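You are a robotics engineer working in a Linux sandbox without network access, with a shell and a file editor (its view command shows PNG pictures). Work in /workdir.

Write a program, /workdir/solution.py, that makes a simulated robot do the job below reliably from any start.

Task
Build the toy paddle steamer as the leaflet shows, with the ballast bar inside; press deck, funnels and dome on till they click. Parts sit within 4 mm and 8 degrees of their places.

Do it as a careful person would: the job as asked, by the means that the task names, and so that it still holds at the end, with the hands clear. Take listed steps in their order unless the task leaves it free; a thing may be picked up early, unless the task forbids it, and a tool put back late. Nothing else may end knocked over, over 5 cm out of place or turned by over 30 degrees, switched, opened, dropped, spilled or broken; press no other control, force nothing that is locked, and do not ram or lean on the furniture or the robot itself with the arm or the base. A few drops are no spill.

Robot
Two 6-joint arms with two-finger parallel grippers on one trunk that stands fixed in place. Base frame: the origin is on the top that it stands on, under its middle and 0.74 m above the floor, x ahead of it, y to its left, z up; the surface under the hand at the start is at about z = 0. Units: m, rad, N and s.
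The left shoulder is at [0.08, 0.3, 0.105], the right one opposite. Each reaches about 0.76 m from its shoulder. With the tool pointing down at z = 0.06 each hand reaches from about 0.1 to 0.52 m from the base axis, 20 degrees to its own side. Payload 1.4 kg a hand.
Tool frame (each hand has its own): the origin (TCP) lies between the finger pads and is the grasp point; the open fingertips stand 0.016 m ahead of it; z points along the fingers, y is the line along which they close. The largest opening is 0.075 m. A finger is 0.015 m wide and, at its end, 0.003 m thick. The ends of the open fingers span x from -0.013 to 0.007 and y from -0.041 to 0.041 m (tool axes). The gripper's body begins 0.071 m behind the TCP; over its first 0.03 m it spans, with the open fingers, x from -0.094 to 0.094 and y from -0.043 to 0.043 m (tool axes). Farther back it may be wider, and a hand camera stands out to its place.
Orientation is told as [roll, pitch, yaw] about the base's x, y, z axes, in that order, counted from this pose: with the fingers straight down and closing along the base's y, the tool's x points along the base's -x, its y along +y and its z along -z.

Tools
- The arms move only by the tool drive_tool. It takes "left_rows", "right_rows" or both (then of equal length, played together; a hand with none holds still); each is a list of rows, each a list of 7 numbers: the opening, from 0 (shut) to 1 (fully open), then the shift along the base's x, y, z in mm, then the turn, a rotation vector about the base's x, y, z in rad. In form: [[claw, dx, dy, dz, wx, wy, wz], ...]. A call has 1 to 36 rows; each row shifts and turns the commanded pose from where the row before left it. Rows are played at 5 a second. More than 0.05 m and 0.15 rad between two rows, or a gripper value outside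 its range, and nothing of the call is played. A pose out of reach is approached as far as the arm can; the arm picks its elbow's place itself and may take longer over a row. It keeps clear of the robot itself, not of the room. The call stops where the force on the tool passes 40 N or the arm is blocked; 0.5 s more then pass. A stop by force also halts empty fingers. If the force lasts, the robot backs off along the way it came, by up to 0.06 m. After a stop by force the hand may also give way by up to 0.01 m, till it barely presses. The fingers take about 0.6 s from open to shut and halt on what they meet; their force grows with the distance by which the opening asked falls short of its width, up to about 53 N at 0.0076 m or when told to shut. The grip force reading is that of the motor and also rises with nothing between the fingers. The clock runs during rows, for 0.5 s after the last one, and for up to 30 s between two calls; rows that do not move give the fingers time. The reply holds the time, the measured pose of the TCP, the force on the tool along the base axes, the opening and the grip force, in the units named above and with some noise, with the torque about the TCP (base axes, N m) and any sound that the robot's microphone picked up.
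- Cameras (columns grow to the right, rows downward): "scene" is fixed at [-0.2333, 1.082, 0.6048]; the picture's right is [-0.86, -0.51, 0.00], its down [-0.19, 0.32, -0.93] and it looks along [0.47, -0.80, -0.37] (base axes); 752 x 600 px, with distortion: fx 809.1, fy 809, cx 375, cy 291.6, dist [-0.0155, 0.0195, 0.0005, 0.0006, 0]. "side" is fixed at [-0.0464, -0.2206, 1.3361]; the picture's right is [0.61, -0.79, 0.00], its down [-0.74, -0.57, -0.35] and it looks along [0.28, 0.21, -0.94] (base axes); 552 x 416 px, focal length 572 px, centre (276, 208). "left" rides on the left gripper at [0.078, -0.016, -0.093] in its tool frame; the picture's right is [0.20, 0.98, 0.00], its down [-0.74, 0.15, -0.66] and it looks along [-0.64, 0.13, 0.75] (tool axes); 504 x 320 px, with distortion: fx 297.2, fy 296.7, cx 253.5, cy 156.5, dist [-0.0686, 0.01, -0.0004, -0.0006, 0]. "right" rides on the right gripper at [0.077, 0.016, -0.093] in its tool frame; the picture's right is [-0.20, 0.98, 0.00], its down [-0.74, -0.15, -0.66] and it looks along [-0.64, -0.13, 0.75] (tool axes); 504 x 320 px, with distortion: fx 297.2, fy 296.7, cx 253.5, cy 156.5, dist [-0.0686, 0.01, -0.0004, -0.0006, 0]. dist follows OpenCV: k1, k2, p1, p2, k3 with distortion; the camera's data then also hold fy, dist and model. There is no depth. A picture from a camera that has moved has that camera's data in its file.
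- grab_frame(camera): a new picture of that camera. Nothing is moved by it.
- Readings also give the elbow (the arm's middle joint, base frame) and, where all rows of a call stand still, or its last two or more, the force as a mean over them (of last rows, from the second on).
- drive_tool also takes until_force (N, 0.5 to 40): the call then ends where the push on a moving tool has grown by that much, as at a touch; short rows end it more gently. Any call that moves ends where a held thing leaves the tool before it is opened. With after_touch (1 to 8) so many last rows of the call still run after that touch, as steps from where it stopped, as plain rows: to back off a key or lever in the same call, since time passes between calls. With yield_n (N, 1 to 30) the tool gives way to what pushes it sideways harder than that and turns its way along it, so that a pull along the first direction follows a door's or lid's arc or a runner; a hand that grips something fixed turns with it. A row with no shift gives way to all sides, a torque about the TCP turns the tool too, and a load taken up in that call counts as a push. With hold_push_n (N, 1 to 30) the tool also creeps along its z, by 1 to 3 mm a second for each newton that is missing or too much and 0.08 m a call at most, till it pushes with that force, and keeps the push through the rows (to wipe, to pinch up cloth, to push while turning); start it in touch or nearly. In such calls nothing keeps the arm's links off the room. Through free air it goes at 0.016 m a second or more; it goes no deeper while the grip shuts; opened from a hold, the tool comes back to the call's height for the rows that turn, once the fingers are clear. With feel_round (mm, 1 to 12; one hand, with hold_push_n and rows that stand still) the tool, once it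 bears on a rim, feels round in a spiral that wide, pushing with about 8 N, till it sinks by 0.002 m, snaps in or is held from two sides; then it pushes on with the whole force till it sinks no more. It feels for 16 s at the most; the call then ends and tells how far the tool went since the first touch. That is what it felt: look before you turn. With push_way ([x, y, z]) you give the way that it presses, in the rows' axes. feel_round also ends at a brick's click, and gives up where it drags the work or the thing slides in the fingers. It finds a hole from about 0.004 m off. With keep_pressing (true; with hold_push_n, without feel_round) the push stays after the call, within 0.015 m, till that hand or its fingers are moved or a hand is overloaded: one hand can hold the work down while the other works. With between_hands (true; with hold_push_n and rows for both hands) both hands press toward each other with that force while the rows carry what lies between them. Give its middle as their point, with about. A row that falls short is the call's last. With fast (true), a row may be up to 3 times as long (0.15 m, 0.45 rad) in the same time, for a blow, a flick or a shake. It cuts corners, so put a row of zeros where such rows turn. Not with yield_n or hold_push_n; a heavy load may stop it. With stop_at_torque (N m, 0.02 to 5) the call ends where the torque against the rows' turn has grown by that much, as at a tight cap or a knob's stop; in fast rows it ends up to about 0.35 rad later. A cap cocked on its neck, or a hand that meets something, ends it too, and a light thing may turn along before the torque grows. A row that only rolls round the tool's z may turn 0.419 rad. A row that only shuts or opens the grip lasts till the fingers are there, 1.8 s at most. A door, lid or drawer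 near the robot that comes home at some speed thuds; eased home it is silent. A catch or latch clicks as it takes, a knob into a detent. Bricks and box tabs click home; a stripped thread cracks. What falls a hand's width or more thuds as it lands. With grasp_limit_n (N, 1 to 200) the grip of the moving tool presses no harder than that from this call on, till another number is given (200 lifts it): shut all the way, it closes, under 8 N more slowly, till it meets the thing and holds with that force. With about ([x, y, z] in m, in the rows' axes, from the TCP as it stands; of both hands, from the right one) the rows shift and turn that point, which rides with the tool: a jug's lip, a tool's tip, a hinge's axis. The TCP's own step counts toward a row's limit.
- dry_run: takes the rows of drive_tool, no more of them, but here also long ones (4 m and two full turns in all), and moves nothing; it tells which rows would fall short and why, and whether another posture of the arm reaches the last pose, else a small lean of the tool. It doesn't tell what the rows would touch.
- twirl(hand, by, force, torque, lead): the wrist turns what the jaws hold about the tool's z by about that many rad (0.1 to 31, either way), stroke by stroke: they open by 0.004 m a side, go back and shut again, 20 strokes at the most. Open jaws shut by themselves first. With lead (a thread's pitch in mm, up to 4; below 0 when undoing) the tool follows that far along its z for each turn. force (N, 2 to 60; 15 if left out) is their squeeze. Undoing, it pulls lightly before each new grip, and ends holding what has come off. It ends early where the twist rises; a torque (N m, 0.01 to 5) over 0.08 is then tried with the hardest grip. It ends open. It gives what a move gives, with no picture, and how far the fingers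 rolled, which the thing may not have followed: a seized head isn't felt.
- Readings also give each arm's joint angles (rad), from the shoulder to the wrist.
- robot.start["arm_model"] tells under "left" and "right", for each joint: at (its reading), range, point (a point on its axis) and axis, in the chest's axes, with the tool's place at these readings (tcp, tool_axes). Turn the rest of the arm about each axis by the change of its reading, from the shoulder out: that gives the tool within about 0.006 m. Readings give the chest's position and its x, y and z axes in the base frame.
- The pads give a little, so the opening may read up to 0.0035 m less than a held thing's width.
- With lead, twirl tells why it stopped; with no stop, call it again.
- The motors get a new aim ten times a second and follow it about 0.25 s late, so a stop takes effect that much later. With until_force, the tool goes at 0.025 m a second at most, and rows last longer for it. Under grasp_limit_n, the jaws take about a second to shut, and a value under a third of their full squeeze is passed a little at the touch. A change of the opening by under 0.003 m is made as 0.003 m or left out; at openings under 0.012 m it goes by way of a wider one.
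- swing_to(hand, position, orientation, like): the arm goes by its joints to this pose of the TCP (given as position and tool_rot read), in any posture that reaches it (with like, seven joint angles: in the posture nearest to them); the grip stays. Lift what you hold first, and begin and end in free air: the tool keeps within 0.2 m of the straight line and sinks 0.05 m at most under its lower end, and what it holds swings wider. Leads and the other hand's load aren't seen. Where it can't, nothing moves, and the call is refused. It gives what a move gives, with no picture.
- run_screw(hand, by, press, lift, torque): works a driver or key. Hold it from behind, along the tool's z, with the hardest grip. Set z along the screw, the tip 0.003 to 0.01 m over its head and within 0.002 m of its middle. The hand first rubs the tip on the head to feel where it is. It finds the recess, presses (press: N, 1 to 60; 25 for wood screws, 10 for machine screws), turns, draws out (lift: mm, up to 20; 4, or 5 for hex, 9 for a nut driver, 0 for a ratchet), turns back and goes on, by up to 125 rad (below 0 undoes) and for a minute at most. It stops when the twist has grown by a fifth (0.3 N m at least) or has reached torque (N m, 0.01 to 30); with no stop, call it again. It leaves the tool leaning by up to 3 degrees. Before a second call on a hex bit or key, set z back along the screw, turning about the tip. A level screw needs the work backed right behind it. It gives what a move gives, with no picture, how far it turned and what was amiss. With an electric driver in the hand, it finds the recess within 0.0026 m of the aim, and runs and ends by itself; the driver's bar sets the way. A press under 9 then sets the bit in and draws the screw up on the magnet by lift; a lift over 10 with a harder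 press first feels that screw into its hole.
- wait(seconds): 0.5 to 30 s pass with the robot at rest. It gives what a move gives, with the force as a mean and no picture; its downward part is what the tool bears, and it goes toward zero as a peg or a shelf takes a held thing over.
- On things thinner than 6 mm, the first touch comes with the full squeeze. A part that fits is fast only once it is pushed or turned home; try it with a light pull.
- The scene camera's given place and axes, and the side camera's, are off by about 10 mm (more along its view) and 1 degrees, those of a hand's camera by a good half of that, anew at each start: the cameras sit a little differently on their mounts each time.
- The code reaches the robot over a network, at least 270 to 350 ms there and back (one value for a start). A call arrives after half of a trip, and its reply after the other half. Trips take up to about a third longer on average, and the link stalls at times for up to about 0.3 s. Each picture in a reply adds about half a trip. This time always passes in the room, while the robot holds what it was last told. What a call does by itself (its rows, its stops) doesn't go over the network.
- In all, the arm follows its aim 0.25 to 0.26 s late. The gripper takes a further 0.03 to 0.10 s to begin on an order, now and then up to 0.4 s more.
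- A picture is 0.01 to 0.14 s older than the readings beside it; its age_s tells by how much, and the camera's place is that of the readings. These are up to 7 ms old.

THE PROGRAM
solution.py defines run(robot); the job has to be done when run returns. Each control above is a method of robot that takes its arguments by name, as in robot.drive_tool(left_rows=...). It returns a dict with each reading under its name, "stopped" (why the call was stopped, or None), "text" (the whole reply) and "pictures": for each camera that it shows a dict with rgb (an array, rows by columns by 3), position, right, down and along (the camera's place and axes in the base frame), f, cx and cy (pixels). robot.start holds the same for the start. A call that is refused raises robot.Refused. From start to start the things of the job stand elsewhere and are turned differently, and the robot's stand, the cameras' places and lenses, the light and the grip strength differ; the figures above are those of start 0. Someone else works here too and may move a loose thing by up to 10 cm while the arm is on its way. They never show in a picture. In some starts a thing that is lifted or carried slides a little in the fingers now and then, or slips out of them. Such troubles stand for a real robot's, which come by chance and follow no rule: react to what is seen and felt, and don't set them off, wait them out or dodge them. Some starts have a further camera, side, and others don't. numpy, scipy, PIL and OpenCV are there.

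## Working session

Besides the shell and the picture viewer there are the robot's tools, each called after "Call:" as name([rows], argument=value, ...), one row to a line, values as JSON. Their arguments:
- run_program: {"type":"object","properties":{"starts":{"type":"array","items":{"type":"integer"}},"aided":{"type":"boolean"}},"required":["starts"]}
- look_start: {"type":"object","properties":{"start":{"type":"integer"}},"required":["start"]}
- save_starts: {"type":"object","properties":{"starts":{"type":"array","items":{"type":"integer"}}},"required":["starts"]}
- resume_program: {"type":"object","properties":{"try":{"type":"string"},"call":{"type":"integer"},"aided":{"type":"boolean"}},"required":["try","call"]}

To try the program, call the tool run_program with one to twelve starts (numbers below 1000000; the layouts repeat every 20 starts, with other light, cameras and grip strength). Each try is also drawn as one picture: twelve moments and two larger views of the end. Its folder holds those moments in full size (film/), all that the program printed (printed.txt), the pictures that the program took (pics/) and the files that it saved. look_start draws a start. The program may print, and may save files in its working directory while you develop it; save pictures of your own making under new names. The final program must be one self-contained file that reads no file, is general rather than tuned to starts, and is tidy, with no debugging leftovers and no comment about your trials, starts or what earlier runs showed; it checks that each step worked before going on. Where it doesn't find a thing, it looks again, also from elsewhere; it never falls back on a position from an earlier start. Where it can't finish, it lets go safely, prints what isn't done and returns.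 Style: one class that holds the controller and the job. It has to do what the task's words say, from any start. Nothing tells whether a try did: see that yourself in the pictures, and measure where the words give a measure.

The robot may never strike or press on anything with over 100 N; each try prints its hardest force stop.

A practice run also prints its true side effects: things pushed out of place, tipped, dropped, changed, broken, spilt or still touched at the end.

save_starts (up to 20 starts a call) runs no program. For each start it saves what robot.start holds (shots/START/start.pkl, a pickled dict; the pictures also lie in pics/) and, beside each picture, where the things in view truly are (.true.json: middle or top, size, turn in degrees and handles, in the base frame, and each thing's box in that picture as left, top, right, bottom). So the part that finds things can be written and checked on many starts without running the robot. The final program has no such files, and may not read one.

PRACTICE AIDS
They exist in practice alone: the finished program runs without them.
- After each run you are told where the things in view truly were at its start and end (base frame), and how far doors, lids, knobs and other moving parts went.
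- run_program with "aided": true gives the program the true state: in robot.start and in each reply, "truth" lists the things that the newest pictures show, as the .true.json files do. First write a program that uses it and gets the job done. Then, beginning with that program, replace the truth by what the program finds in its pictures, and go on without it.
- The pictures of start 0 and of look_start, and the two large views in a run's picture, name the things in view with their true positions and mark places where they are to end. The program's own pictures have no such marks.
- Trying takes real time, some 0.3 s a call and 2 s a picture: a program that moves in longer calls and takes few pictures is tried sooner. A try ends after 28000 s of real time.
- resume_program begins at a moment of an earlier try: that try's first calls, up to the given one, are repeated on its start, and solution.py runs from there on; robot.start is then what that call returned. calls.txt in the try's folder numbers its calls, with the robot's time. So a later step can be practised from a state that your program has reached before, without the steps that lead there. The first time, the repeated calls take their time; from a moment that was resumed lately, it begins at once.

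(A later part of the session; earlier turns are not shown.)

```bash
cd /workdir && cat src/i_job*
```

```text
    # -----------------------------------------------------------------------------------------
    # Handling a part
    # -----------------------------------------------------------------------------------------

    def widest_opening(self, arm, part, tools, least, most, margin):
        """How wide the fingers can stand open at these poses and keep that far off all but the part."""
        surroundings = self.surroundings(part)
        for opening in np.minimum(np.linspace(most, least, 5).round(3), FULL_OPENING):
            centres, radii = hand_balls(opening)
            placed = apply(tools, centres)
            room = np.minimum(surroundings.query(placed)[0] - margin, self.height_of(placed))
            if (room > radii).all() and self.own_room(arm, tools, opening).min() > 2 * margin:
                break
        return opening

    def approach(self, arm, part, tool, opening):
        """Brings the open fingers to a pose on a part, with a look from above and one from close by."""
        clear = backed_off(part, tool)
        above = lifted(self.pose_of(part) @ clear, [0, 0.02, 0.04])
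        wide = self.widest_opening(arm, part, above, opening, FULL_OPENING, 0.008)
        self.travel(arm, self.posture_for(arm, above[0]), wide)
        self.look(arm)
        if not part.seen:
            raise RuntimeError(f"the {part.name} is not where it was")
        arm.claw = opening / FULL_OPENING
        self.glide(arm, self.pose_of(part) @ clear)
        arm.way_out = self.pose_of(arm)
        self.glide(arm, self.pose_of(part) @ tool @ shift([0, 0, -0.003]), stride=0.003)
        self.look(arm)
        if part.seen is False:
            raise RuntimeError(f"the {part.name} is not between the fingers")
        tips = PAD + np.outer([-0.5, 0.5], [0, opening, 0])
        self.line_up(arm, self.posture_for(arm, self.pose_of(part) @ tool), tips, 0.001)

    def withdraw(self, arm):
        """Takes the open fingers back along their own length."""
        way_out, arm.way_out = arm.way_out, None
        if way_out is not None:
            self.glide(arm, way_out, stride=0.004)

    def pick_up(self, part, plan):
        """Grips a part, checks the grip by its width, and lifts it."""
        arm, tool = plan.arm, self.pose_of(part) @ plan.tool
        part.tried_grasps.append(tool)
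        way_in = tool @ shift(np.outer([0, 0.015, 0.03], DOWN))
        opening = self.widest_opening(arm, part, way_in, plan.width + JAW_PLAY, plan.width + 2.6 * JAW_PLAY, 0.004)
        self.approach(arm, part, plan.tool, opening)
        self.set_opening(arm, 0)
        if not -0.004 < arm.opening - plan.width < 0.002:
            self.set_opening(arm, max(arm.opening, plan.width) + JAW_PLAY)
            raise RuntimeError(f"the fingers did not close on the {part.name}")
        missed = vector_of(inverse(plan.tool) @ self.relative(part, arm))
        arm.hold = inverse(plan.tool @ motion(missed * [1, 0, 1, 0, 1, 0]))
        arm.load, arm.way_out, arm.taken_from = part, None, self.pose_of(part)
        arm.chances = 2 if plan.stop is None else 1
        self.note_stand(part)
        self.put(part, arm, self.pose_of(arm) @ arm.hold, IN_HAND, tool)
        self.glide(arm, lifted(self.pose_of(arm), max(part.mouths[0] + HOVER, 0.025)), stride=0.003)

    def note_stand(self, part):
        """The holder that a part is taken from stays behind as an obstacle."""
        if part.in_stand:
            pose = self.pose_of(part) @ inverse(part.rests[0])
            place = shift([*pose[:2, 3], BOARD_TOP]) @ turn(Z, np.arctan2(-pose[0, 1], pose[1, 1]))
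            self.fixtures.append((part.stand, inverse(self.pose_of(self.board)) @ place))
            part.in_stand, part.shape = False, part.bare

    def handiest(self, arm, carrier, places):
        """Of places for the load on a carrier or the board, the one that suits the arm best, if any does."""
        part = arm.load
        places = (places[:, None] @ part.twins).reshape(-1, 4, 4)
        tools = self.pose_of(carrier) @ places @ inverse(arm.hold)
        widths = np.full(len(tools), round(arm.opening, 3))
        low, high = (0, part.mouths[0]) if carrier else (0.002, 0.002)
        costs = (self.awkwardness(arm, lifted(tools, low), widths, high, self.surroundings(part), carrier and part)
                 + self.tried_before(part.tried_grasps, tools))
        return places[costs.argmin()] if np.isfinite(costs.min()) else None

    def carry(self, arm, carrier, places):
        """Takes the load to well above the handiest of some places, and gives that place."""
        part, place = arm.load, self.handiest(arm, carrier, places)
        if place is None:
            raise RuntimeError(f"the {part.name} cannot be put down the way it is held")
        heights = (part.mouths[0] if carrier else 0.002) + np.arange(0.016, 0.07, 0.004)
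        above = lifted(self.pose_of(carrier) @ place @ inverse(arm.hold), heights)
        room = np.minimum(self.clearance(arm, above, self.surroundings(part)), 0.008)
        self.travel(arm, self.posture_for(arm, above[room.argmax()]))
        arm.carried_as = arm.hold
        return place

    def tool_for(self, arm, place):
        """Where the tool has to be for its load to be at a place on its carrier."""
        return self.pose_of(arm.load.carrier) @ place @ self.relative(arm.load, arm)

    def watch(self, arm):
        """Looks at the load and the boat; gives how much more of the boat's outline is found than missed."""
        part = arm.load
        self.look(arm)
        if part.seen is False or gap(part, arm.hold, arm.carried_as) > max(0.006, 0.15 * part.shape.radius):
            raise RuntimeError(f"the {part.name} has shifted in the fingers")
        return sum(thing.fit.length * (1 if thing.seen else -1)
                   for thing in self.things if self.aboard(thing) and thing.seen is not None)

    def sight_boat(self, arm):
        """Makes sure of where the boat is; a load that hides it is held out to either side."""
        if self.watch(arm) > WELL_SEEN:
            return
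        back, tool, found = arm.q, self.pose_of(arm), 0
        for side in (0.06, -0.06):
            self.travel(arm, self.posture_for(arm, lifted(tool, HOVER) @ shift([0, side, 0])))
            found += self.watch(arm)
        if found < WELL_SEEN:
            raise RuntimeError("the boat is not where it was")
        self.travel(arm, back)

    def hover(self, arm, place):
        """Lines the load up by sight just above a place on its carrier.

        Only the shoulder is left to move for the last millimetres, which keeps the aim.
        """
        tolerance = np.array([0.1 * MM + 0.35 * arm.load.play] * 2 + [HOVER / 2])
        self.sight_boat(arm)
        aside = (self.tool_for(arm, place) - self.pose_of(arm))[:3, 3] * [1, 1, 0]
        if norm(aside) > 0.004:
            self.glide(arm, shift(aside) @ self.pose_of(arm))
        for leniency in (1.2, 1.3, 1.5, 1.8, 2.2):
            goal = dipped(arm.side, self.posture_for(arm, self.tool_for(arm, place)), -HOVER)
            points = apply(self.relative(arm, arm.load), foot_of(arm.load, place))
            if norm(misses(arm.side, arm.q, goal, points, tolerance)).max() < leniency:
                return
            self.line_up(arm, goal, points, tolerance)
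            self.watch(arm)

    def foot_error(self, part, place):
        """How far the middle of a part's foot is beside a place, and its highest corner above it."""
        errors = apply(self.relative(part.carrier, part) - place, foot_of(part, place))
        return np.r_[errors[:, :2].mean(axis=0), errors[:, 2].max()]

    def bottom_out(self, arm, seat, depth):
        """Slides the load down a fit of that depth till it rests; tells whether it is seen in its seat."""
        part, level = arm.load, self.tool_for(arm, seat)[2, 3]
        left = self.pose_of(arm)[2, 3] - level
        if left > 0.008:
            self.glide(arm, lifted(self.pose_of(arm), 0.003 - left), stride=0.0025)
        self.sink(arm, level)
        self.unsettle(self.hull, TOUCHED)
        self.look(arm)
        return self.foot_error(part, seat)[2] < max(0.005, 0.4 * depth)

    def enter(self, arm, seat, height):
        """Taps the load on a mouth above its seat, here and there, till it goes in.

        Each tap that fails rules out the spots where it began and ended.  It also shows by how much
        the camera misjudges the height, and so the distance along its line of sight.
        """
        part, mouth = arm.load, lifted(seat, height)
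        spots = part.play * np.mgrid[-5:5.1:0.25, -5:5.1:0.25, 0:1].reshape(3, -1).T
        open_yet, aim, biases = np.ones(len(spots)), np.zeros(3), [np.zeros(3)] * 2
        for _ in range(MOST_TAPS):
            self.hover(arm, shift(aim) @ mouth)
            above, hold = arm.q, arm.hold
            entered = self.sink(arm, self.tool_for(arm, mouth)[2, 3] - min(0.45 * height, 0.004))
            self.unsettle(self.hull, TOUCHED)
            self.look(arm)
            pushed_up = apply(self.pose_of(arm) @ (arm.hold - hold), foot_of(part, seat))[:, 2].mean()
            if entered and pushed_up < 0.002:
                if height > part.mouths[-1] or self.bottom_out(arm, seat, height):
                    return
            error = self.foot_error(part, mouth)
            sight = unit(mouth[:3, 3] - self.relative(part.carrier, arm.camera)[:3, 3])
            if abs(error[2]) < 0.004:
                biases.append(sight / min(sight[2], -0.4) * np.clip(error[2], -0.003, 0.003) * [1, 1, 0])
            for spot in (aim, error):
                open_yet *= 1 - 0.7 * np.exp(-(norm((spots - spot)[:, :2]) / part.play)**2)
            off = (spots - np.mean(biases, axis=0)) @ (np.eye(3) - 0.6 * np.outer(sight, sight))
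            aim = spots[np.argmax(open_yet / (1 + (norm(off[:, :2]) / MM)**2)**2)]
            self.line_up(arm, above, PAD[None], 0.002)
        raise RuntimeError(f"the {part.name} does not go into its place")

    def ways_in(self, arm, seat):
        """For each corner of a pocket, the handiest first: the two ways to it and the load's slanted pose."""
        part, mouth = arm.load, lifted(seat, arm.load.mouths[0])
        middle, options = apply(mouth, foot_of(part, mouth)).mean(axis=0), []
        for signs in np.array(list(product((1, -1), repeat=2))):
            along, across = signs * part.slant
            place = (shift(middle - [*0.004 * signs, 0]) @ turn(Y, along) @ turn(X, -across)
                     @ shift(-middle) @ mouth)
            room = joint_room(self.readings_for(arm, self.tool_for(arm, place)))
            options.append((room, (self.pose_of(part.carrier)[:3, :2] * signs).T, place))
        return [option[1:] for option in sorted(options, key=lambda option: -option[0])]

    def edge_in(self, arm, seat):
        """Dips a corner of the load into a pocket, walks it against two walls and lowers the rest."""
        part = arm.load
        for (along, across), place in self.ways_in(arm, seat):
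            self.sight_boat(arm)
            self.glide(arm, self.tool_for(arm, lifted(place, HOVER)), stride=0.003)
            self.watch(arm)
            tool = self.tool_for(arm, place)
            self.glide(arm, tool, stride=0.003)
            for way in (along, across):
                self.shuffle(arm, tool, way)
                tool[:3, 3] = self.pose_of(arm)[:3, 3] + 0.002 * way
            felt = shift(self.foot_error(part, seat) * [1, 1, 0]) @ seat
            self.glide(arm, self.tool_for(arm, felt), stride=0.004, bias=0.002 * (along + across))
            if self.bottom_out(arm, seat, part.mouths[0]):
                return
            self.glide(arm, lifted(self.pose_of(arm), 2 * HOVER), stride=0.003)
        raise RuntimeError(f"the {part.name} does not go into its place")

    def set_down(self, arm, pose):
        """Lowers the load onto the board, at a pose that it has been carried to, and lets go."""
        self.look(arm)
        self.glide(arm, lifted(pose @ self.relative(arm.load, arm), 0.005), stride=0.004)
        self.sink(arm)
        self.let_go(arm)

    def press(self, arm, part):
        """Pushes straight down, harder and harder, till the part clicks or the fingers slide."""
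        slack, height = self.slack(arm), self.pose_of(arm)[2, 3]
        for push in range(15, 51, 5):
            self.drive(arm, [slack + push_lead(arm.side, arm.q, push)], pace=0.15, grasp_limit_n=200)
            if part.clicked or norm(arm.force) > 33 or self.pose_of(arm)[2, 3] < height - 0.008:
                break
        self.drive(arm, [self.slack(arm)], pace=0.3)

    def let_go(self, arm):
        part, pose = arm.load, self.pose_of(arm.load)
        self.drive(arm, [self.slack(arm)], pace=0.1)
        arm.load, arm.way_out = None, pose @ backed_off(part, self.relative(part, arm))
        self.put(part, None, pose, LYING_ANYHOW)
        self.set_opening(arm, arm.opening + JAW_PLAY)
        self.withdraw(arm)

    def press_home(self, part):
        """Presses a part that lies in its place down with the fingertips."""
        heading, tilt = np.mgrid[0:2 * HALF:HALF / 12, -0.8:0.81:0.1].reshape(2, -1)
        tools = turn(Z, heading) @ turn(Y, tilt) @ FINGERS_DOWN
        touch = np.where(tools[:, 2, :1] < 0.1, [5.9, 0, 13.7], [-6.8, 0, 12.4]) * MM
        tools = lifted(shift(part.pressed_at * [1, 0, 1]) @ tools @ shift(-touch), 0.004)
        placed, widths = self.pose_of(part) @ tools, np.full(len(tools), 2 * part.pressed_at[1])
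        costs = np.array([self.awkwardness(arm, placed, widths, HOVER, self.surroundings(), part)
                          for arm in self.arms]) + self.tried_before(part.tried_grasps, placed)
        if np.isinf(costs.min()):
            raise RuntimeError(f"no hand can press on the {part.name}")
        arm, tool = self.arms[costs.min(axis=1).argmin()], tools[costs.min(axis=0).argmin()]
        part.tried_grasps.append(self.pose_of(part) @ tool)
        self.approach(arm, part, tool, widths[0])
        self.sink(arm)
        part.presses += 1
        self.press(arm, part)
        self.withdraw(arm)
        self.inspect(part, arm)

    # -----------------------------------------------------------------------------------------
    # The job
    # -----------------------------------------------------------------------------------------

    def seat_of(self, part):
        return self.pose_of(part.carrier) @ part.seat

    def off_seat(self, part):
        """How far a part is from its place: a shift in its carrier's axes, and an angle."""
        pose = self.relative(part.carrier, part)
        turns = inverse(part.seat @ part.twins) @ pose
        angles = norm(vector_of(turns)[:, 3:])
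        angle = np.arccos(min(turns[:, 2, 2].max(), 1)) if is_round(part) else angles.min()
        return point_of(pose - part.seat, part.shape.centre), angle

    def in_place(self, part):
        """The distance of shining steel is hard to judge, but it only lies low and level in its pocket."""
        offset, angle = self.off_seat(part)
        top, due = [apply(pose, part.shape.corners)[:, 2].max()
                    for pose in (self.relative(part.carrier, part), part.seat)]
        farthest, steepest = (0.007, 0.07) if is_steel(part) else (0.0035, 0.12)
        return norm(offset[:2]) < farthest and abs(top - due) < 0.004 and angle < steepest

    def inspect(self, part, arm):
        """Looks at a part that was put on, from two sides; it counts as loose unless it sits in its place."""
        self.put(part, part.carrier, self.seat_of(part), RELEASED)
        self.unsettle(self.hull, TOUCHED)
        views = [self.look(arm)]
        sightings = int(bool(part.seen))
        while sightings < 2 and len(views) < 5:
            self.view_from_side(part, [arm], views)
            sightings += bool(part.seen)
            if part.seen is False and not part.clicked:
                self.put(part, part.carrier, self.seat_of(part), LYING_ANYHOW)
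                sightings = int(bool(self.track(views[-1], part)))
        if not part.clicked and (sightings < 2 or not self.in_place(part)):
            self.put(part, None, self.pose_of(part), LYING_ANYHOW)

    def put_on(self, arm):
        """Takes the load to its seat, presses it if it has to click, lets go and looks at it."""
        part = arm.load
        seat = self.carry(arm, part.carrier, part.seat[None])
        part.tried_grasps.append(self.tool_for(arm, seat))
        if part.slant:
            self.edge_in(arm, seat)
        else:
            for height in part.mouths:
                self.enter(arm, seat, height)
        if part.clicks:
            self.press(arm, part)
        self.let_go(arm)
        self.inspect(part, arm)

    def mount(self, part):
        """Brings a part from wherever it is to its seat, or to a stop on the way there."""
        if part.parent is None:
            self.locate(part)
            plan = self.plan(part)
            self.pick_up(part, plan)
            if plan.stop is not None:
                self.set_down(plan.arm, self.carry(plan.arm, None, plan.stop[None]))
        for arm in self.arms:
            if arm.load is part:
                self.put_on(arm)
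        if self.aboard(part) and not self.done(part):
            self.press_home(part)
        if self.done(part):
            self.settle(part)

    def done(self, part):
        """A part that stays silent under three of the hardest presses can be pressed no further."""
        return self.aboard(part) and (part.clicked or not part.clicks or part.presses >= 3)

    def undone(self):
        return [part for part in self.parts if not self.done(part)]

    def check_boat(self):
        """Looks the boat over from several sides, and has a close look at what seems out of place."""
        aboard = [part for part in self.parts if self.aboard(part)]
        held_down = [name for part in aboard for name in (part.carrier.name, part.covers)]
        views, doubts = [], np.zeros(len(aboard))
        for _ in range(4):
            self.view_boat(views)
            if self.hull.seen:
                doubts += [{None: 0, True: -1, False: 2}[part.seen] for part in aboard]
        for part, doubt in zip(aboard, doubts):
            if doubt > 0 and not part.clicked and part.name not in held_down:
                self.inspect(part, self.viewpoint(part, self.free_arms(), [])[0])

    def put_aside(self, arm):
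        """Puts the load down at a free spot: squarely if the hand can manage that, else as it hangs."""
        stops = np.array(self.stops_for(arm.load, self.surroundings(arm.load)) or [arm.taken_from])
        if self.handiest(arm, None, stops) is None:
            tools = (shift(stops[::4, None, :3, 3]) @ ROUND[::3] @ FINGERS_DOWN).reshape(-1, 4, 4)
            lowest = apply(tools @ arm.hold, arm.load.shape.corners)[..., 2].min(axis=1)
            lowest = np.minimum(lowest, point_of(tools, TIP)[:, 2] - 0.002)
            stops = lifted(tools @ arm.hold, BOARD_TOP - lowest)
        self.set_down(arm, self.carry(arm, None, stops))

    def clear_off(self):
        """Parks the arms, and notices a load that has fallen out of the fingers."""
        for arm in self.arms:
            if arm.load:
                self.set_opening(arm, 0)
            if arm.load and arm.opening < 0.003:
                part, pose, arm.load = arm.load, self.pose_of(arm.load), None
                fall = self.height_of(apply(pose, part.shape.corners)).min()
                self.put(part, None, lifted(pose, -fall), LYING_ANYHOW)
            self.withdraw(arm)
            self.travel(arm, PARKED)

    def recover(self):
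        """After a mishap, finds out anew how things stand; a grip that has failed twice is given up."""
        self.clear_off()
        if self.at_work.parent is None:
            self.locate(self.at_work)       # first of all, as it may hide parts of the boat
        self.check_boat()
        if self.at_work.tries % 3 == 0:
            self.find_parts(self.survey())
        for arm in self.arms:
            arm.chances -= 1
            if arm.load and (arm.chances < 1 or arm.load is not self.undone()[0]):
                self.put_aside(arm)

    def work(self):
        """Puts the parts on in the leaflet's order, till all are on or one has failed too often."""
        mishap = False
        while self.undone() and self.undone()[0].tries < MOST_TRIES:
            try:
                self.undone()[0].tries += 1
                if mishap:
                    self.recover()
                self.at_work, mishap = self.undone()[0], False
                self.mount(self.at_work)
                if not self.undone():
                    self.check_boat()
            except self.troubles as trouble:
                print(f"Mishap: {trouble}")
                mishap = True

    def build(self):
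        try:
            self.get_bearings()
            self.fence_off()
            self.work()
        except self.troubles as trouble:
            print(f"Giving up: {trouble}")
        for arm in self.arms:
            with suppress(*self.troubles):
                self.clear_off()
                if arm.load:
                    self.put_aside(arm)
                    self.clear_off()
        left = [part.name for part in self.parts if not self.aboard(part) or part.clicks != part.clicked]
        print("Not on, or not heard to click: " + ", ".join(left) if left else "The steamer is built.")


def run(robot):
    SteamerBuilder(robot).build()
```

```bash
cd /workdir && cat src/a_geo*; cat dev/tail_near.py; cat dev/lk.py; cat dev/mk.sh
```

```text
"""Builds the toy paddle steamer with two arms and their hand cameras.

Every part is known by a small solid model.  The models are matched to the pictures of the
hand cameras, and one Kalman filter holds both the poses of the parts and the errors of the
arms' readings.  For each part a planner picks the hand and the grasp, with a stop on the work
board if the part has to be turned over or round.  The part is lined up over its place by sight,
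lowered into it, pressed if it has to click, and looked at again before the next one is taken.
"""
import re
from contextlib import suppress
from functools import lru_cache
from itertools import product
from types import SimpleNamespace as Record

import cv2
import numpy as np
from scipy.linalg import block_diag
from scipy.spatial import ConvexHull, cKDTree
from scipy.spatial.transform import Rotation

X, Y, Z = 0, 1, 2
MM = 0.001
HALF, QUARTER = np.pi, np.pi / 2
DOWN = np.array([0, 0, -1.0])


# ---------------------------------------------------------------------------------------------
# Rigid motions: 4 x 4 matrices, singly or in stacks
# ---------------------------------------------------------------------------------------------

def norm(v):
    return np.linalg.norm(v, axis=-1)


def unit(v):
    return v / (norm(v)[..., None] + 1e-12)


def ramp(value, low, high):
    return np.clip((value - low) / (high - low), 0, 1)


def turn(axis, angle):
    angle = np.asarray(angle, float)
    pose = np.zeros(angle.shape + (4, 4)) + np.eye(4)
    i, j = (axis + 1) % 3, (axis + 2) % 3
    pose[..., i, i] = pose[..., j, j] = np.cos(angle)
    pose[..., j, i] = np.sin(angle)
    pose[..., i, j] = -np.sin(angle)
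    return pose


def shift(offset):
    offset = np.asarray(offset, float)
    pose = np.zeros(offset.shape[:-1] + (4, 4)) + np.eye(4)
    pose[..., :3, 3] = offset
    return pose


def lifted(pose, height):
    return shift(np.multiply.outer(height, [0, 0, 1])) @ pose


def inverse(pose):
    return np.linalg.inv(pose)


def apply(pose, points):
    return points @ np.swapaxes(pose[..., :3, :3], -1, -2) + pose[..., None, :3, 3]


def point_of(pose, point):
    return pose[..., :3, :3] @ point + pose[..., :3, 3]


def motion(vector):
    """The pose for a shift and a rotation vector, given as six numbers."""
    vector = np.array(vector, float)
    pose = shift(vector[..., :3])
    pose[..., :3, :3] = Rotation.from_rotvec(vector[..., 3:]).as_matrix()
    return pose


def vector_of(pose):
    """The six numbers of a pose; undoes motion."""
    turned = Rotation.from_matrix(pose[..., :3, :3]).as_rotvec()
    return np.concatenate([pose[..., :3, 3], turned], axis=-1)


def swing(start, end):
    """The smallest rotation that takes one direction to another."""
    axis = np.cross(start, end)
    angle = np.arctan2(norm(axis), np.dot(start, end))
    if norm(axis) < 1e-9:
        axis = np.cross(start, np.eye(3)[np.argmin(np.abs(start))])
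    return motion(np.r_[0, 0, 0, unit(axis) * angle])


def spread(frame, deviations):
    """The covariance of a pose whose six deviations are given in a frame fixed to it."""
    axes = frame[:3, :3]
    carry = np.block([[axes, np.cross(frame[:3, 3], axes.T).T], [np.zeros((3, 3)), axes]])
    return carry @ np.diag(np.square(deviations)) @ carry.T


# ---------------------------------------------------------------------------------------------
# The arms
# ---------------------------------------------------------------------------------------------

SIDES = {"left": 1, "right": -1}
JOINT_LOW = np.array([-2.583, -1.535, 0.035, -1.535, 0.035, -2.059])
JOINT_HIGH = np.array([3.019, 2.059, 3.054, 1.535, 3.106, 2.059])
STIFFNESS = np.array([80, 80, 80, 10, 10, 10.0])              # N m / rad
FRICTION = np.array([7.5, 1, 16.5, 13.3, 11.6, 13]) * 0.001   # rad by which a joint trails its command
DRAG = np.array([0, 4.6, 0.3, 0.3, 0.6, 0])                   # friction from the arm's weight, as N on the tool
SAG = np.array([0, 0.85, 0.55, 0.1, 0.1, 0])                  # weight that is not made up for, as N on the tool
PULSE_GAIN = np.array([1.6, 0.9, 0.9, 1.75, 1.75, 1.75])      # a short pull for each rad that it is to turn
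OVERSHOOT = np.array([12, 0, 25, -20, 0, 0]) * 0.001          # how far a command may lie beyond its goal
SHOULDER, WIGGLE = np.eye(6)[1], 0.025 * np.eye(6)[5]
JOINT_SETS = [3, 4, 5], [1, 3, 4, 5], [0, 1, 3, 4, 5], [0, 1, 2, 3, 4, 5]     # the deftest first
PARKED = np.array([-0.6, -0.2, 1.5, 1.35, 1.57, 0.0])
LOOKOUTS = np.array([[-0.13, -0.13, 1.63, 1.48, 2.2, -1.85], [0.92, -0.34, 1.89, 1.43, 2.42, -1.81],
                     [0.14, -0.42, 1.94, 1.15, 0.84, 1.73], [-0.39, -0.37, 1.84, 1.3, 0.93, 1.95],
                     [-0.66, -0.09, 1.57, 1.39, 0.93, 1.77]])
FULL_OPENING = 0.075
FINGERS_DOWN = turn(Y, HALF)
PAD = np.array([-0.5, 0, 7.5]) * MM                       # the middle of the pads in the tool frame
TIP = np.array([-0.5, 0, 14.3]) * MM
WRIST = np.array([-44, 0, -165.5]) * MM


def upper_arm(side, q):
    """The frame in the shoulder whose z axis runs along the upper arm."""
    return (shift([0.06, 0.3 * side, 0.105]) @ turn(Z, -side * q[..., 0]) @ shift([0.02, 0, 0])
            @ turn(Y, q[..., 1]))


def forward(side, q):
    """The pose of the tool for joint angles."""
    shoulder, q = upper_arm(side, np.asarray(q)), np.moveaxis(q, -1, 0)
    return (shoulder @ shift([0, 0, 0.264]) @ turn(Y, q[2]) @ shift([-0.06, 0, 0.245])
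            @ turn(Y, q[3]) @ shift([0, 0, 0.0748]) @ turn(X, -side * (q[4] - QUARTER))
            @ turn(Z, -side * q[5]) @ shift(-WRIST))


def backward(side, tool):
    """The joint angles for a pose of the tool; the elbow is left straight where it is too far."""
    wrist = point_of(tool, WRIST) - [0.06, 0.3 * side, 0.105]
    heading = np.arctan2(wrist[..., 1], wrist[..., 0])
    hand = turn(Z, -heading) @ tool
    pitch = np.arctan2(hand[..., 0, 2], hand[..., 2, 2]) % (2 * np.pi)
    lean = -np.arcsin(np.clip(hand[..., 1, 2], -1, 1))
    roll = np.arctan2(hand[..., 1, 0], hand[..., 1, 1])
    out = norm(wrist[..., :2]) - 0.02 - 0.0748 * np.sin(pitch)
    up = wrist[..., 2] - 0.0748 * np.cos(pitch)
    upper, fore = 0.264, np.hypot(0.245, 0.06)
    bend = np.arccos(np.clip((out**2 + up**2 - upper**2 - fore**2) / (2 * upper * fore), -1, 1))
    shoulder = np.arctan2(out, up) - np.arctan2(fore * np.sin(bend), upper + fore * np.cos(bend))
    elbow = bend + np.arctan2(0.06, 0.245)
    return np.stack([-side * heading, shoulder, elbow, pitch - shoulder - elbow,
                     QUARTER - side * lean, -side * roll], axis=-1)


def joint_room(q):
    """How far the tightest joint is from the end of the range that is put to use."""
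    low = np.maximum(JOINT_LOW, [-1.7, -1.0, 0.45, -1.0, 0.5, -9])
    high = np.minimum(JOINT_HIGH, [1.55, 1.7, 2.9, 9, 2.64, 9])
    return np.minimum(q - low, high - q).min(axis=-1)


def fading(side, q, offset):
    """The share of an arm's offset along x that is lost where the joints have to turn far for it."""
    turns = norm(backward(side, shift([-MM, 0, 0]) @ forward(side, q)) - q) * abs(offset) / MM
    return 1 - 0.22 / np.maximum(turns, 0.22)


def body_room(side, q, centres, radii):
    """How much farther balls on the tool are from its own arm and the parked one than a hand has to stay."""
    def off_axis(points, length):
        return norm(points - np.clip(points[..., 2:], 0, length) * [0, 0, 1])

    placed, rooms = apply(forward(side, q), centres), []
    for whose, angles, margin in [(side, q, 0.012), (-side, PARKED, 0.035)]:
        foot, arm = placed - [0.06, 0.3 * whose, 0], apply(inverse(upper_arm(whose, angles)), placed)
        rooms += [distances - radius - margin for distances, radius in
                  [(off_axis(foot, 0.06), 0.06), (norm(arm), 0.042), (off_axis(arm, 0.264), 0.03)]]
    return (np.min(rooms, axis=0) - radii).min(axis=-1)


def motor_room(side, tools, surroundings):
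    """How near the motor that stands out from the wrist comes to anything."""
    wrist = tools @ shift(WRIST) @ turn(Z, side * backward(side, tools)[..., 5])
    return surroundings.query(point_of(wrist, [-0.06, 0, 0]), distance_upper_bound=0.1)[0] - 0.04


def tool_jacobian(side, q):
    """How the tool centre point moves with each joint (3 x 6)."""
    places = forward(side, q[..., None, :] + 1e-5 * np.eye(7, 6, -1))[..., :3, 3]
    return np.swapaxes(places[..., 1:, :] - places[..., :1, :], -1, -2) / 1e-5


def push_lead(side, q, force):
    """How far the joints are to be commanded ahead for the tool to push down with that force."""
    return -force * tool_jacobian(side, q)[..., 2, :] / STIFFNESS


def friction(side, q):
    return FRICTION + np.abs(push_lead(side, q, DRAG))


def posture(side, tool):
    """Joint angles for a pose; where the wrist cannot turn so far, the position comes first."""
    q = backward(side, tool)
    for _ in range(6):
        q = q.clip(JOINT_LOW + 0.025, JOINT_HIGH - 0.025)
        miss = tool[:3, 3] - forward(side, q)[:3, 3]
        if norm(miss) < 0.00005:
            break
        slopes = tool_jacobian(side, q)[:, :3]
        q[:3] += np.linalg.solve(slopes.T @ slopes + 0.0005 * np.eye(3), slopes.T @ miss)
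    return q.clip(JOINT_LOW, JOINT_HIGH)


def dipped(side, q, depth):
    """The posture in which the shoulder alone has lowered the tool by that much."""
    return q + SHOULDER * depth / -tool_jacobian(side, q)[2, 1]


def misses(side, q, goal, points, tolerance):
    """How far points that ride with the tool are from their goal, and in a last row how much it leans.

    All is in units of the tolerance, with heights taken along the way on which the shoulder lowers
    the tool.  A lean counts like the miss that it makes over 20 mm.
    """
    tool, target = forward(side, q), forward(side, goal)
    way = (apply(forward(side, dipped(side, goal, MM)) - target, points)).mean(axis=0)
    miss = apply(tool - target, points)
    miss[..., :2] -= miss[..., 2:].mean(axis=-2, keepdims=True) * way[:2] / way[2]
    lean = 0.02 * (tool - target)[..., None, :3, :3] @ target[2, :3]
    return np.concatenate([miss, lean], axis=-2) / tolerance


def steps_between(poses):
    """The shifts and turns, in the base axes, that lead from each pose to the next."""
    steps = vector_of(poses[1:] @ inverse(poses[:-1]))
    steps[:, :3] = np.diff(poses[:, :3, 3], axis=0)
    return steps


def rows_for(side, path, claw):
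    """The rows of a call that lead the commanded pose along a path of joint angles."""
    poses = forward(side, np.array(path))
    poses[:, :3, 3] = poses[:, :3, 3].round(4)      # the robot counts in tenths of a millimetre
    return [[float(claw), *(step[:3] / MM).tolist(), *step[3:].tolist()] for step in steps_between(poses)]


def subdivided(postures, stride):
    """A path of joint angles, filled in with steps no longer than `stride`."""
    legs = [np.linspace(a, b, int(norm(b - a) / stride) + 2)[1:] for a, b in zip(postures, postures[1:])]
    return np.vstack([postures[0], *legs])


def straight(start, end, stride):
    """Poses along a straight line, at most `stride` apart and closer together near its end."""
    whole = steps_between(np.array([start, end]))[0]
    length = max(norm(whole[:3]), 0.2 * norm(whole[3:]), 1e-6)
    left = [0.0]
    while left[-1] < length:
        left.append(left[-1] + min(stride, 0.0015 + left[-1]))
    poses = motion(np.outer(1 - np.array(left[-2::-1]) / left[-1], whole))
    return shift(start[:3, 3]) @ poses @ shift(-start[:3, 3]) @ start


def read_tool(reply, hand):
    pose = shift(reply[hand + "_position"])
    pose[:3, :3] = Rotation.from_euler("xyz", reply[hand + "_tool_rot"]).as_matrix()
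    return pose @ FINGERS_DOWN


def read_joints(reply, hand):
    """The joint angles; they and the tool's turn are told coarsely, its position finely."""
    side, tool = SIDES[hand], read_tool(reply, hand)
    q = 0.3 * backward(side, tool) + 0.7 * np.delete(reply[hand + "_joint angles"], 2)
    return q + np.linalg.pinv(tool_jacobian(side, q)) @ (tool - forward(side, q))[:3, 3]


def read_camera(picture):
    pose = shift(picture["position"])
    axes = np.c_[picture["right"], picture["down"], picture["along"]]
    pose[:3, :3] = Rotation.from_matrix(axes).as_matrix()
    return pose


@lru_cache(maxsize=64)
def hand_balls(opening):
    """Centres and radii of balls that cover the left hand; the last gives the camera a wide berth."""
    balls = []
    for z, thickness, margin, count in [(12.2, 2.7, 0, 4), (8.5, 3.4, 0, 4), (4, 4.2, 0, 5),
                                        (-2, 5.3, 0, 5), (-9, 6.6, 0.5, 5), (-18, 9.4, 1, 5),
                                        (-30, 14.4, 1.5, 5), (-45, 20.6, 2, 4), (-62, 27, 2, 4)]:
        radius = thickness / 2
        rear = -6.8 - 0.89 * (13.5 - z)
        for x in np.linspace(rear + radius, 5.9 - radius, count):
            y = opening / 2 / MM + radius + margin
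            balls += [(x, side * y, z, radius + margin) for side in (1, -1)]
    balls += [(-81, side * (opening / 2 / MM + 14), -62, 15) for side in (1, -1)]
    balls += [(x, y, -88, 24) for x in (-76, -44, -12) for y in (-25, 0, 25)]
    balls += [(-44, 0, -125, 42), (-44, 0, -195, 65), (35, 0, -115, 20), (78, -16, -93, 15), (78, 0, -100, 36)]
    balls = np.array(balls) * MM
    return balls[:, :3], balls[:, 3]




def run(robot):
    import sys
    sys.path.insert(0, '/workdir/dev')
    import rec
    b, go = rec.resumed(globals(), robot, '037_start267', 'plan_62')

    def job(b):
        b.robot.n = 84
        b.read(robot.start)
        for arm in b.arms:
            arm.command, arm.claw = PARKED, 0.002 / FULL_OPENING
            b.fall_in_step(arm)
        bar = b.at_work = b.parts[0]
        b.put(bar, None, shift([-0.062, -0.019, 0]) @ b.pose_of(bar), LYING_FLAT)
        b.locate(bar)
        b.plan(bar)
    go(job)
"""replay a recorded look: lk.py run n [n...]"""
import os,sys,pickle,time,glob,rec,core
from viz import *
from core import *
_B={}
_p=core.prepare
def _prep(pic,grey):
    v=_p(pic,grey);K=np.array([[v.focal[0],0,v.middle[0]],[0,v.focal[1],v.middle[1]],[0,0,1]])
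    if not os.environ.get('NORGB'):v.rgb=np.float32(cv2.undistort(np.float32(pic['rgb']/grey),K,np.array(pic.get('dist',[0]*5),float)))
    return v
core.prepare=_prep
def builder(run):
    if run not in _B:
        S=pickle.load(open(f'/workdir/runs/{run}/snap/start.pkl','rb')) if glob.glob(f'/workdir/runs/{run}/snap/start.pkl') else pickle.load(open('/workdir/shots/0/start.pkl','rb'))
        _B.clear();_B[run]=SteamerBuilder(Record(start=S,Refused=KeyError))
    return _B[run]
def state(run,name):
    b=builder(run);S=pickle.load(open(f'/workdir/runs/{run}/snap/{name}.pkl','rb'));rec.restore(b,S,vars(core));b.S=S;b.by={t.name.split()[0]:t for t in b.things};return b
def raw(run,n):
    b=state(run,f'look_{n}');S=b.S;arm=b.arms[S['hand']=='right']
    arm.q=backward(arm.side,read_camera(S['pic'])@inverse(arm.camera.local));return b,b.new_view(arm,S['pic'])
def look(run,n):
    b=state(run,f'look_{n}');S=b.S
    b.robot.grab_frame=lambda camera:dict(pictures={camera:S['pic']})
    v=b.look(b.arms[S['hand']=='right'],{t.name:t for t in b.things}.get(S['skip']));return b,v
def told(b): return ' '.join('%s%s:%.2f/%.0f/%d'%('' if t.seen else '!',t.name.split()[-1][:6],t.fit.share,t.fit.surprise,t.fit.length) for t in b.things if t.seen is not None)
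if __name__=='__main__':
    ims=[];run=None
    for a in sys.argv[1:]:
        if 'start' in a:run=a;continue
        b,v=look(run,int(a.rstrip('r')));print(a,told(b));ims.append(draw(b,v,2,[] if a[-1]=='r' else None))
    mont(ims,'../v/a.png',2 if len(ims)<=4 else 3,float(os.environ.get('S',.5)),rot=True)
#!/bin/sh
cd /workdir; cat src/[a-y]_*.py > dev/core.py
if [ "$1" = final ]; then cp dev/core.py solution.py; elif [ -n "$1" ]; then cat dev/core.py $1 > solution.py; fi
```

```bash
cd /workdir && ls runs/036_start267 runs/036_start267/film runs/038_start267 runs/038_start267/pics | head -80; tail -5 runs/038_start267/printed.txt | cut -c1-600; grep -n "JAW_PLAY =\|MOST_REFUSALS =\|MOST_TRIES =\|STOP_COST =" -r src; cat dev/rec.py
```

```text
runs/036_start267:
calls.txt
film
film.png
pics
printed.txt
solution.py

runs/036_start267/film:
00_0s.png
01_78s.png
02_147s.png
03_347s.png
04_663s.png
05_919s.png
06_1264s.png
07_1572s.png
08_2142s.png
09_2928s.png
10_3248s.png
11_3745s.png

runs/038_start267:
calls.pkl
calls.txt
film
film.png
log.txt
pics
printed.txt
snap
solution.py

runs/038_start267/pics:
116_left.json
116_left.png
120_left.json
120_left.png
File "solution.py", line 1883, in plan
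    raise RuntimeError(f"no hand can get at the {part.name}")
RuntimeError: no hand can get at the ballast bar

calls 204 real 112 cpu 22 sim 253.3 MB 190
src/e_filter.py:25:JAW_PLAY = 0.01         # by how much the open fingers are wider than the part
src/e_filter.py:26:STOP_COST = 4.0         # what the planner charges for putting a part down on the way
src/e_filter.py:33:MOST_REFUSALS = 80      # how many grasps may turn out to be too near the robot's own body
src/e_filter.py:34:MOST_TRIES = 25         # how often work on one part is taken up before the job is given up
"""dev only: logging + snapshots"""
import pickle,time,traceback,numpy as np,functools,os
np.set_printoptions(precision=1,suppress=True,linewidth=200)
class Rob:
    def __init__(s,r,log): s.r=r;s.start=r.start;s.Refused=r.Refused;s.n=0;s.log=log;s.truth={};s.calls=[];s.t=0;s.upd(r.start)
    def upd(s,r):
        f=[t for t in r.get('truth') or [] if t['name']=='toy funnel']
        for t in r.get('truth') or []: s.truth[t['name']]=[t]
        if f:s.truth['toy funnel']=f
    def __getattr__(s,name):
        def call(**kw):
            s.n+=1;r=getattr(s.r,name)(**kw);s.upd(r);s.t=r.get('t',s.t);s.last=r
            s.calls.append((s.n,name,kw,{k:v for k,v in r.items() if k not in('pictures','text')}))
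            if name=='dry_run':
                if 'every row' not in r['text']:s.log('   dry',s.n,__import__('re').sub(r'(\d+, ){3,}','.. ',r['text'])[:260])
            elif name!='grab_frame':
                s.st=r
                ex=[l for l in r['text'].split('\n') if not l.startswith(('left','right','chest','t:','truth'))]
                if ex or r.get('stopped'):s.log('   !!',s.n,r.get('stopped'),ex)
            return r
        return call
def snap(b):
    nm=lambda f:None if f is None else getattr(f,'name',None) or f.hand
    return dict(state=b.state.copy(),cov=b.covariance.astype(np.float64),things={t.name:dict(parent=nm(t.parent),**{k:v for k,v in vars(t).items() if k in('local','seen','clicked','presses','tries','tried_grasps')},nostand=not t.in_stand) for t in b.things},
      arms=[{k:(nm(v) if k=='load' else np.copy(v) if isinstance(v,np.ndarray) else v) for k,v in vars(a).items() if k not in('camera','fingers','parent')} for a in b.arms],
      fixtures=[([(p.paint,p.corners*1000) for p in s.pieces],T) for s,T in b.fixtures],leaflet=getattr(b,'leaflet',None))
def restore(b,S,G):
    by={t.name:t for t in b.things};by.update({a.hand:a for a in b.arms});by[None]=None
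    b.state=S['state'].copy();b.covariance=S['cov'].astype(float)
    for t in b.things:
        d=dict(S['things'][t.name]);d['parent']=by[d['parent']]
        if d.pop('nostand'):t.in_stand=False;t.shape=t.bare
        if 'failed_grasps' in d:d['tried_grasps']=d.pop('failed_grasps')
        vars(t).update(d)
    for a,d in zip(b.arms,S['arms']):vars(a).update({k:np.copy(v) if isinstance(v,np.ndarray) else v for k,v in d.items()});a.load=by[d['load']];a.friction=G['friction'](a.side,a.q)
    if len(b.fixtures)!=len(S['fixtures']):b.fixtures=[(G['solid'](*p),T) for p,T in S['fixtures']]
    b.leaflet=S['leaflet']
    if hasattr(b,'undone') and b.undone():b.at_work=b.undone()[0]
    if b.board.local is not None and not getattr(b,"_f",0):b.fence_off();b._f=1
TN={'hull':'toy hull','deck':'toy deck','cabin':'toy cabin','roof':'cabin roof','wheelhouse':'toy wheelhouse','rear funnel':'toy funnel','front funnel':'toy funnel','dome':'wheelhouse dome','barrel':'toy barrel','lifebuoy':'toy lifebuoy','mast':'toy mast'}
def instrument(G,robot):
    f=open('log.txt','w');t0=time.time()
    def log(*a): print(*a,file=f,flush=True)
    import ctypes;libc=ctypes.CDLL('libc.so.6');libc.mallopt(-3,1<<20)
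    held=[]
    def gate(take):
        import fcntl,select
        if not take:
            for x in held:x.close()
            held.clear();libc.malloc_trim(0)
        while take and not held:
            for k in range(7):
                x=open('/tmp/gate%d'%k,'a')
                try:fcntl.flock(x,fcntl.LOCK_EX|fcntl.LOCK_NB);held.append(x);break
                except OSError:x.close()
            else:select.select([],[],[],3)
    R=Rob(robot,log);B=G['SteamerBuilder'];depth=[0];os.makedirs('snap',exist_ok=True)
    pickle.dump({k:({h:v[h] for h in('left','right') if h in v} if k=='pictures' else v) for k,v in robot.start.items()},open('snap/start.pkl','wb'))
    inv,vec,norm=G['inverse'],G['vector_of'],G['norm']
    def nm(x):
        if isinstance(x,(int,float)):return '%.4g'%x
        return getattr(x,'name',None) or getattr(x,'hand',None) or ''
    def tru(b,t):
        c=b.centre_of(t);L=R.truth.get(TN.get(t.name,t.name))
        if not L:return ''
        x=min(L,key=lambda x:norm(c-x['centre']));return 'truth %s y%d t%d est-true %s'%(np.array(x['centre'])*1000,x['yaw'],x['tilt'],(c-x['centre'])*1000)
    def where(b,t):
        if t.local is None:return 'unknown'
        T=b.pose_of(t);return '%s y%.0f t%.0f %s'%(b.centre_of(t)*1000,np.degrees(np.arctan2(T[1,0],T[0,0])),np.degrees(np.arccos(np.clip(T[2,2],-1,1))),tru(b,t))
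    def miss(b,arm,tool): return G['steps_between'](np.array([tool,b.pose_of(arm)]))[0]*1000
    def force(arm): return 'F%s w%.1f'%(np.array(R.st[arm.hand+'_force']),R.st[arm.hand+'_width']*1000)
    def after_look(b,r,arm,*a,**k):
        o=' '.join('%s%s:%.2f/%.0f/%d'%('' if t.seen else '!',t.name.split()[-1][:6],t.fit.share,t.fit.surprise,t.fit.length) for t in b.things if t.seen is not None)
        if arm.load:
            T=b.relative(arm,arm.load);c=arm.load.shape.centre
            o+=' | inhand %s %s'%((G['point_of'](T,c)-G['point_of'](b._hold,c))*1000,vec(T@inv(b._hold))[3:]*1000)
            if arm.load.carrier.local is not None:o+=' off %s %.0f'%(b.off_seat(arm.load)[0]*1000,b.off_seat(arm.load)[1]*1000)
        return o
    def after_plan(b,r,part,*a,**k):
        T=b.pose_of(part)@r.tool
        return '%s cost %.2f w%.0f tilt %.0f stop %s'%(r.arm.hand,r.cost,r.width*1000,np.degrees(np.arccos(-T[2,2])),None if r.stop is None else (r.stop[:3,3]*1000,round(r.stop[2,2],1)))
    AFTER=dict(look=after_look,plan=after_plan,
      examine=lambda b,r,part,*a,**k:'%s %s'%(r,where(b,part)),
      recognise=lambda b,r,*a,**k:' '.join('%.2f:%.0f%s@%d,%d'%(x.share,x.evidence,'' if x.deviations is G['LYING_FLAT'] else 't',*x.pose[:2,3]*1000) for x in r[:4]),
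      line_up=lambda b,r,arm,q,*a,**k:'miss %s'%miss(b,arm,b.tool_at(arm,q)),
      sink=lambda b,r,arm,level=0:'%s left %.1f %s'%(r,(b.pose_of(arm)[2,3]-level)*1000,force(arm)),
      foot_error=lambda b,r,part,place:'%s turn %s %s'%(r*1000,vec(b.relative(part.carrier,part)@inv(place))[3:]*1000,tru(b,part)),
      shuffle=lambda b,r,arm,way,*a:'way %s off %s %s'%(way,b.off_seat(arm.load)[0]*1000,force(arm)),
      find_boat=lambda b,r,*a:'%s %s'%(r,where(b,b.hull)),
      glide=lambda b,r,arm,*T,**k:'miss %s %s'%(miss(b,arm,T[-1]),force(arm)),
      set_opening=lambda b,r,arm,*a,**k:force(arm)+' g%.0f'%R.st[arm.hand+'_grasp_force'],
      travel=lambda b,r,arm,q,*a,**k:'dq %s'%((arm.q-q)*1000).round(),
      inspect=lambda b,r,part,*a,**k:'%s off %s %.0f %s'%(r,b.off_seat(part)[0]*1000,b.off_seat(part)[1]*1000,where(b,part)) if part.local is not None else 'gone',
      drive=lambda b,r,arm,*a,**k:'%s %s'%(b.pose_of(arm)[:3,3]*1000,force(arm)))
    stack=[]
    def wrap(name):
        fn=getattr(B,name)
        @functools.wraps(fn)
        def w(b,*a,**k):
            head=' '.join([name]+[nm(x) for x in a if nm(x)]);c0=time.process_time()
            quiet=name=='drive' and stack[-1:] not in(['press'],['shuffle']) or name=='travel' or name=='glide' and stack[-1:]==['line_up']
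            if name not in AFTER:log(' '*len(stack)+'>',head,'#%d t=%.0f'%(R.n,R.t))
            if name in('mount','plan','pick_up','carry','press','let_go','recover'):pickle.dump(snap(b),open('snap/%s_%d.pkl'%(name,R.n),'wb'))
            if name=='look':S=snap(b);b._hold=getattr(a[0],'hold',None);S['skip']=nm(k.get('skip',a[1] if len(a)>1 else None))
            stack.append(name);n0=R.n
            if name in('survey','plan','mount'):gate(name=='survey')
            try:r=fn(b,*a,**k)
            except Exception as e:
                if not getattr(e,'told',0):log(' '*len(stack)+'EXC',head,repr(e));e.told=1
                raise
            finally:stack.pop()
            if name=='look':
                S['hand']=a[0].hand;S['pic']=R.last['pictures'][a[0].hand];S['truth']=R.last.get('truth');pickle.dump(S,open('snap/look_%d.pkl'%R.n,'wb'))
            if name in AFTER and not quiet:log(' '*len(stack)+head,'#%d%s'%(R.n,'x%d'%(R.n-n0) if R.n-n0>1 else ''),AFTER[name](b,r,*a,**k),*['[%.0fs]'%(time.process_time()-c0)]*(time.process_time()-c0>2))
            return r
        setattr(B,name,w)
    for n in list(AFTER)+['mount','locate','pick_up','carry','press','let_go','survey','get_bearings','recover','fall_in_step','press_home','set_down','enter','edge_in','check_boat','put_aside','clear_off','find_parts']:
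        if hasattr(B,n):wrap(n)
    b=B(R)
    def go(fn):
        try:fn(b)
        except Exception: log(''.join(l+'\n' for l in traceback.format_exc().split('\n') if 'solution.py' in l or 'Error' in l));print(traceback.format_exc()[-150:])
        finally:
            pickle.dump(R.calls,open('calls.pkl','wb'));print('calls',R.n,'real',round(time.time()-t0),'cpu',round(time.process_time()),'sim',R.t,'MB',__import__('resource').getrusage(0).ru_maxrss//1024)
    return b,go
def resumed(G,robot,run,name):
    now=robot.start;D=f'/workdir/runs/{run}/snap/'
    class P:
        start=pickle.load(open(D+'start.pkl','rb'))
        def __getattr__(s,n):return getattr(robot,n)
    b,go=instrument(G,P());restore(b,pickle.load(open(D+name+'.pkl','rb')),G);b.robot.upd(now);b.robot.st=now if 'left_width' in now else P.start
    b.robot.n=int(name.split('_')[-1]);b.by={t.name.split()[0]:t for t in b.things}
    for p in b.parts:
        if any(a.load is p for a in b.arms):p.grasps=G['grasps_of'](p,False)
    return b,go
def which(robot):
    import glob
    o=[]
    for f in sorted(glob.glob('/workdir/runs/*/calls.pkl'),reverse=True)[:50]:
        C={c[0]:c[3] for c in pickle.load(open(f,'rb'))}
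        for s in glob.glob(f.replace('calls.pkl','snap/*_*.pkl')):
            n=int(s[:-4].split('_')[-1]);c=C.get(n)
            if 'look_' in s or not c or 't' not in c:continue
            o.append((abs(c['t']-robot.start['t'])+sum(300*np.abs(np.subtract(c[k],robot.start[k])).sum() for k in('left_position','right_position') if k in c and k in robot.start),f.split('/')[3],os.path.basename(s)[:-4]))
    return min(o)[1:]
```

View /workdir/runs/036_start267/film/03_347s.png

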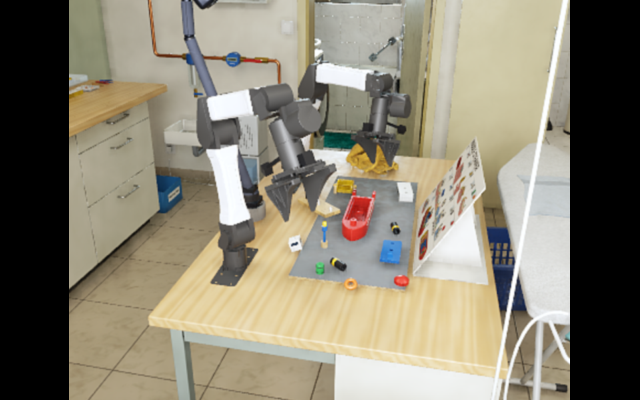

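```bash
cd /workdir && grep dry runs/038_start267/log.txt | head -5 | cut -c1-400; grep -v dry runs/038_start267/log.txt | head -30 | cut -c1-250; cat src/e_filter.py | head -60
```

```text
   dry 93 left hand would fall short: row .. 14 (row 11: the arm would meet the robot's body; short by 0.024 m and 0.0 rad; no clear posture reaches the last pose from here)
   dry 94 left hand would fall short: row .. 14 (row 11: the arm would meet the robot's body; short by 0.024 m and 0.0 rad; no clear posture reaches the last pose from here)
   dry 95 left hand would fall short: row .. 14 (row 11: the arm would meet the robot's body; short by 0.024 m and 0.0 rad; no clear posture reaches the last pose from here)
   dry 96 left hand would fall short: row .. 14 (row 11: the arm would meet the robot's body; short by 0.024 m and 0.0 rad; no clear posture reaches the last pose from here)
   dry 97 left hand would fall short: row .. 14 (row 11: the arm would meet the robot's body; short by 0.024 m and 0.0 rad; no clear posture reaches the last pose from here)
> fall_in_step left #84 t=0
> fall_in_step right #85 t=239
> locate ballast bar #86 t=240
  look left ballast bar #89 
  look left ballast bar #92 
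  recognise ballast bar #92 0.83:62@133,366 0.69:34@131,367 0.38:-10@96,367 0.41:-18@102,353
 examine ballast bar #92x6 True [132.2 369.1   7.8] y98 t88 truth [133. 368.  10.] y99 t90 est-true [-0.8  1.1 -2.2]
  EXC plan ballast bar RuntimeError('no hand can get at the ballast bar')
  File "solution.py", line 2316, in job
  File "solution.py", line 1884, in plan
  File "solution.py", line 1883, in plan
    raise RuntimeError(f"no hand can get at the {part.name}")
RuntimeError: no hand can get at the ballast bar

# ---------------------------------------------------------------------------------------------
# The controller and the job
# ---------------------------------------------------------------------------------------------

# Standard deviations in m and rad, for the six numbers of a pose or for the six joints.
JOINT_OFFSET = np.array([15, 15, 20, 70, 30, 40]) * 0.001
JOINT_PLAY = np.array([3, 1.5, 1.5, 3, 3, 3]) * 0.001
BACKLASH = np.array([2.2, 0.8, 0.5, 1, 0.7, 0.5]) * 0.001
FOOT_OFFSET = np.array([40, 15, 15, 10, 18, 1]) * 0.001
CAMERA_OFFSET = np.array([3.5, 3.5, 10, 9, 9, 9]) * 0.001
FINGER_ERROR = np.array([0.25, 0.15, 0.25, 6, 6, 6]) * 0.001
VIEW_ERROR = np.array([2.5, 2.5, 1.5, 6, 6, 6]) * 0.001
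LYING_FLAT = np.array([4, 4, 0.2, 3, 3, 120]) * 0.001
LYING_ANYHOW = np.array([4, 4, 4, 220, 220, 120]) * 0.001
NUDGED = np.array([7, 7, 0.1, 1, 1, 100]) * 0.001
SHOVED = np.array([20, 20, 0.1, 0.3, 0.3, 120]) * 0.001
FIRST_VIEW_ERROR = np.array([12, 12, 15, 60, 60, 10]) * 0.001
IN_HAND = np.array([0.8, 0.3, 0.8, 12, 25, 12]) * 0.001
SLID = np.array([4, 0.1, 4, 20, 200, 20]) * 0.001
SWUNG = np.array([3, 3, 4, 40, 40, 400]) * 0.001
TOUCHED = np.array([0.6, 0.6, 0, 0, 0, 4]) * 0.001
RELEASED = np.array([1.5, 1.5, 2, 40, 40, 40]) * 0.001

GRIP_FORCE = 50         # N
JAW_PLAY = 0.01         # by how much the open fingers are wider than the part
STOP_COST = 4.0         # what the planner charges for putting a part down on the way
HOVER = 0.006           # how far above its place a part is lined up
IN_SIGHT = 0.52         # share of its outline that has to be found for a thing to be recognised
STILL_THERE = 0.42      # the same for a thing that is just where it is expected
STILL_HELD = 0.28       # the same for a part that is felt between the fingers
WELL_SEEN = 80          # points of outline by which the boat has to be found when a part is put on
MOST_TAPS = 14          # how often a part is tapped on its place before it is gripped anew
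MOST_REFUSALS = 80      # how many grasps may turn out to be too near the robot's own body
MOST_TRIES = 25         # how often work on one part is taken up before the job is given up


class SteamerBuilder:
    """Keeps track of the arms and the parts, moves the arms and builds the steamer."""

    def __init__(self, robot):
        self.robot, self.troubles = robot, (RuntimeError, ValueError, robot.Refused)
        self.state, self.covariance = np.zeros(0), np.zeros((0, 0))
        self.arms = [self.new_arm(hand) for hand in SIDES]
        self.board = item("work board", solid((GREY, box(*BOARD_HALF / MM, (0, BOARD_TOP / MM)))))
        self.hull = item("hull", hull_solid())
        self.parts = leaflet_steps()
        self.things = [self.hull, *self.parts, self.board]
        named = {thing.name: thing for thing in self.things}
        for thing in self.things:
            thing.carrier = named.get(thing.carrier)
            thing.slot, thing.parent, thing.local = self.new_slot(np.zeros((6, 6))), None, None
        self.fixtures, self.fences = [], [thinned(trunk_solid().points, 0.008)]
        self.at_work, self.dice = self.parts[0], np.random.default_rng(0)
        self.read(robot.start)
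        for arm in self.arms:       # an arm's errors turn its tool, but hardly shift it
            slopes = self.between(None, arm)[1][:3]
            shared = self.covariance @ slopes.T
            self.covariance -= shared @ np.linalg.solve(slopes @ shared + 0.004**2 * np.eye(3), shared.T)

    # -----------------------------------------------------------------------------------------
```

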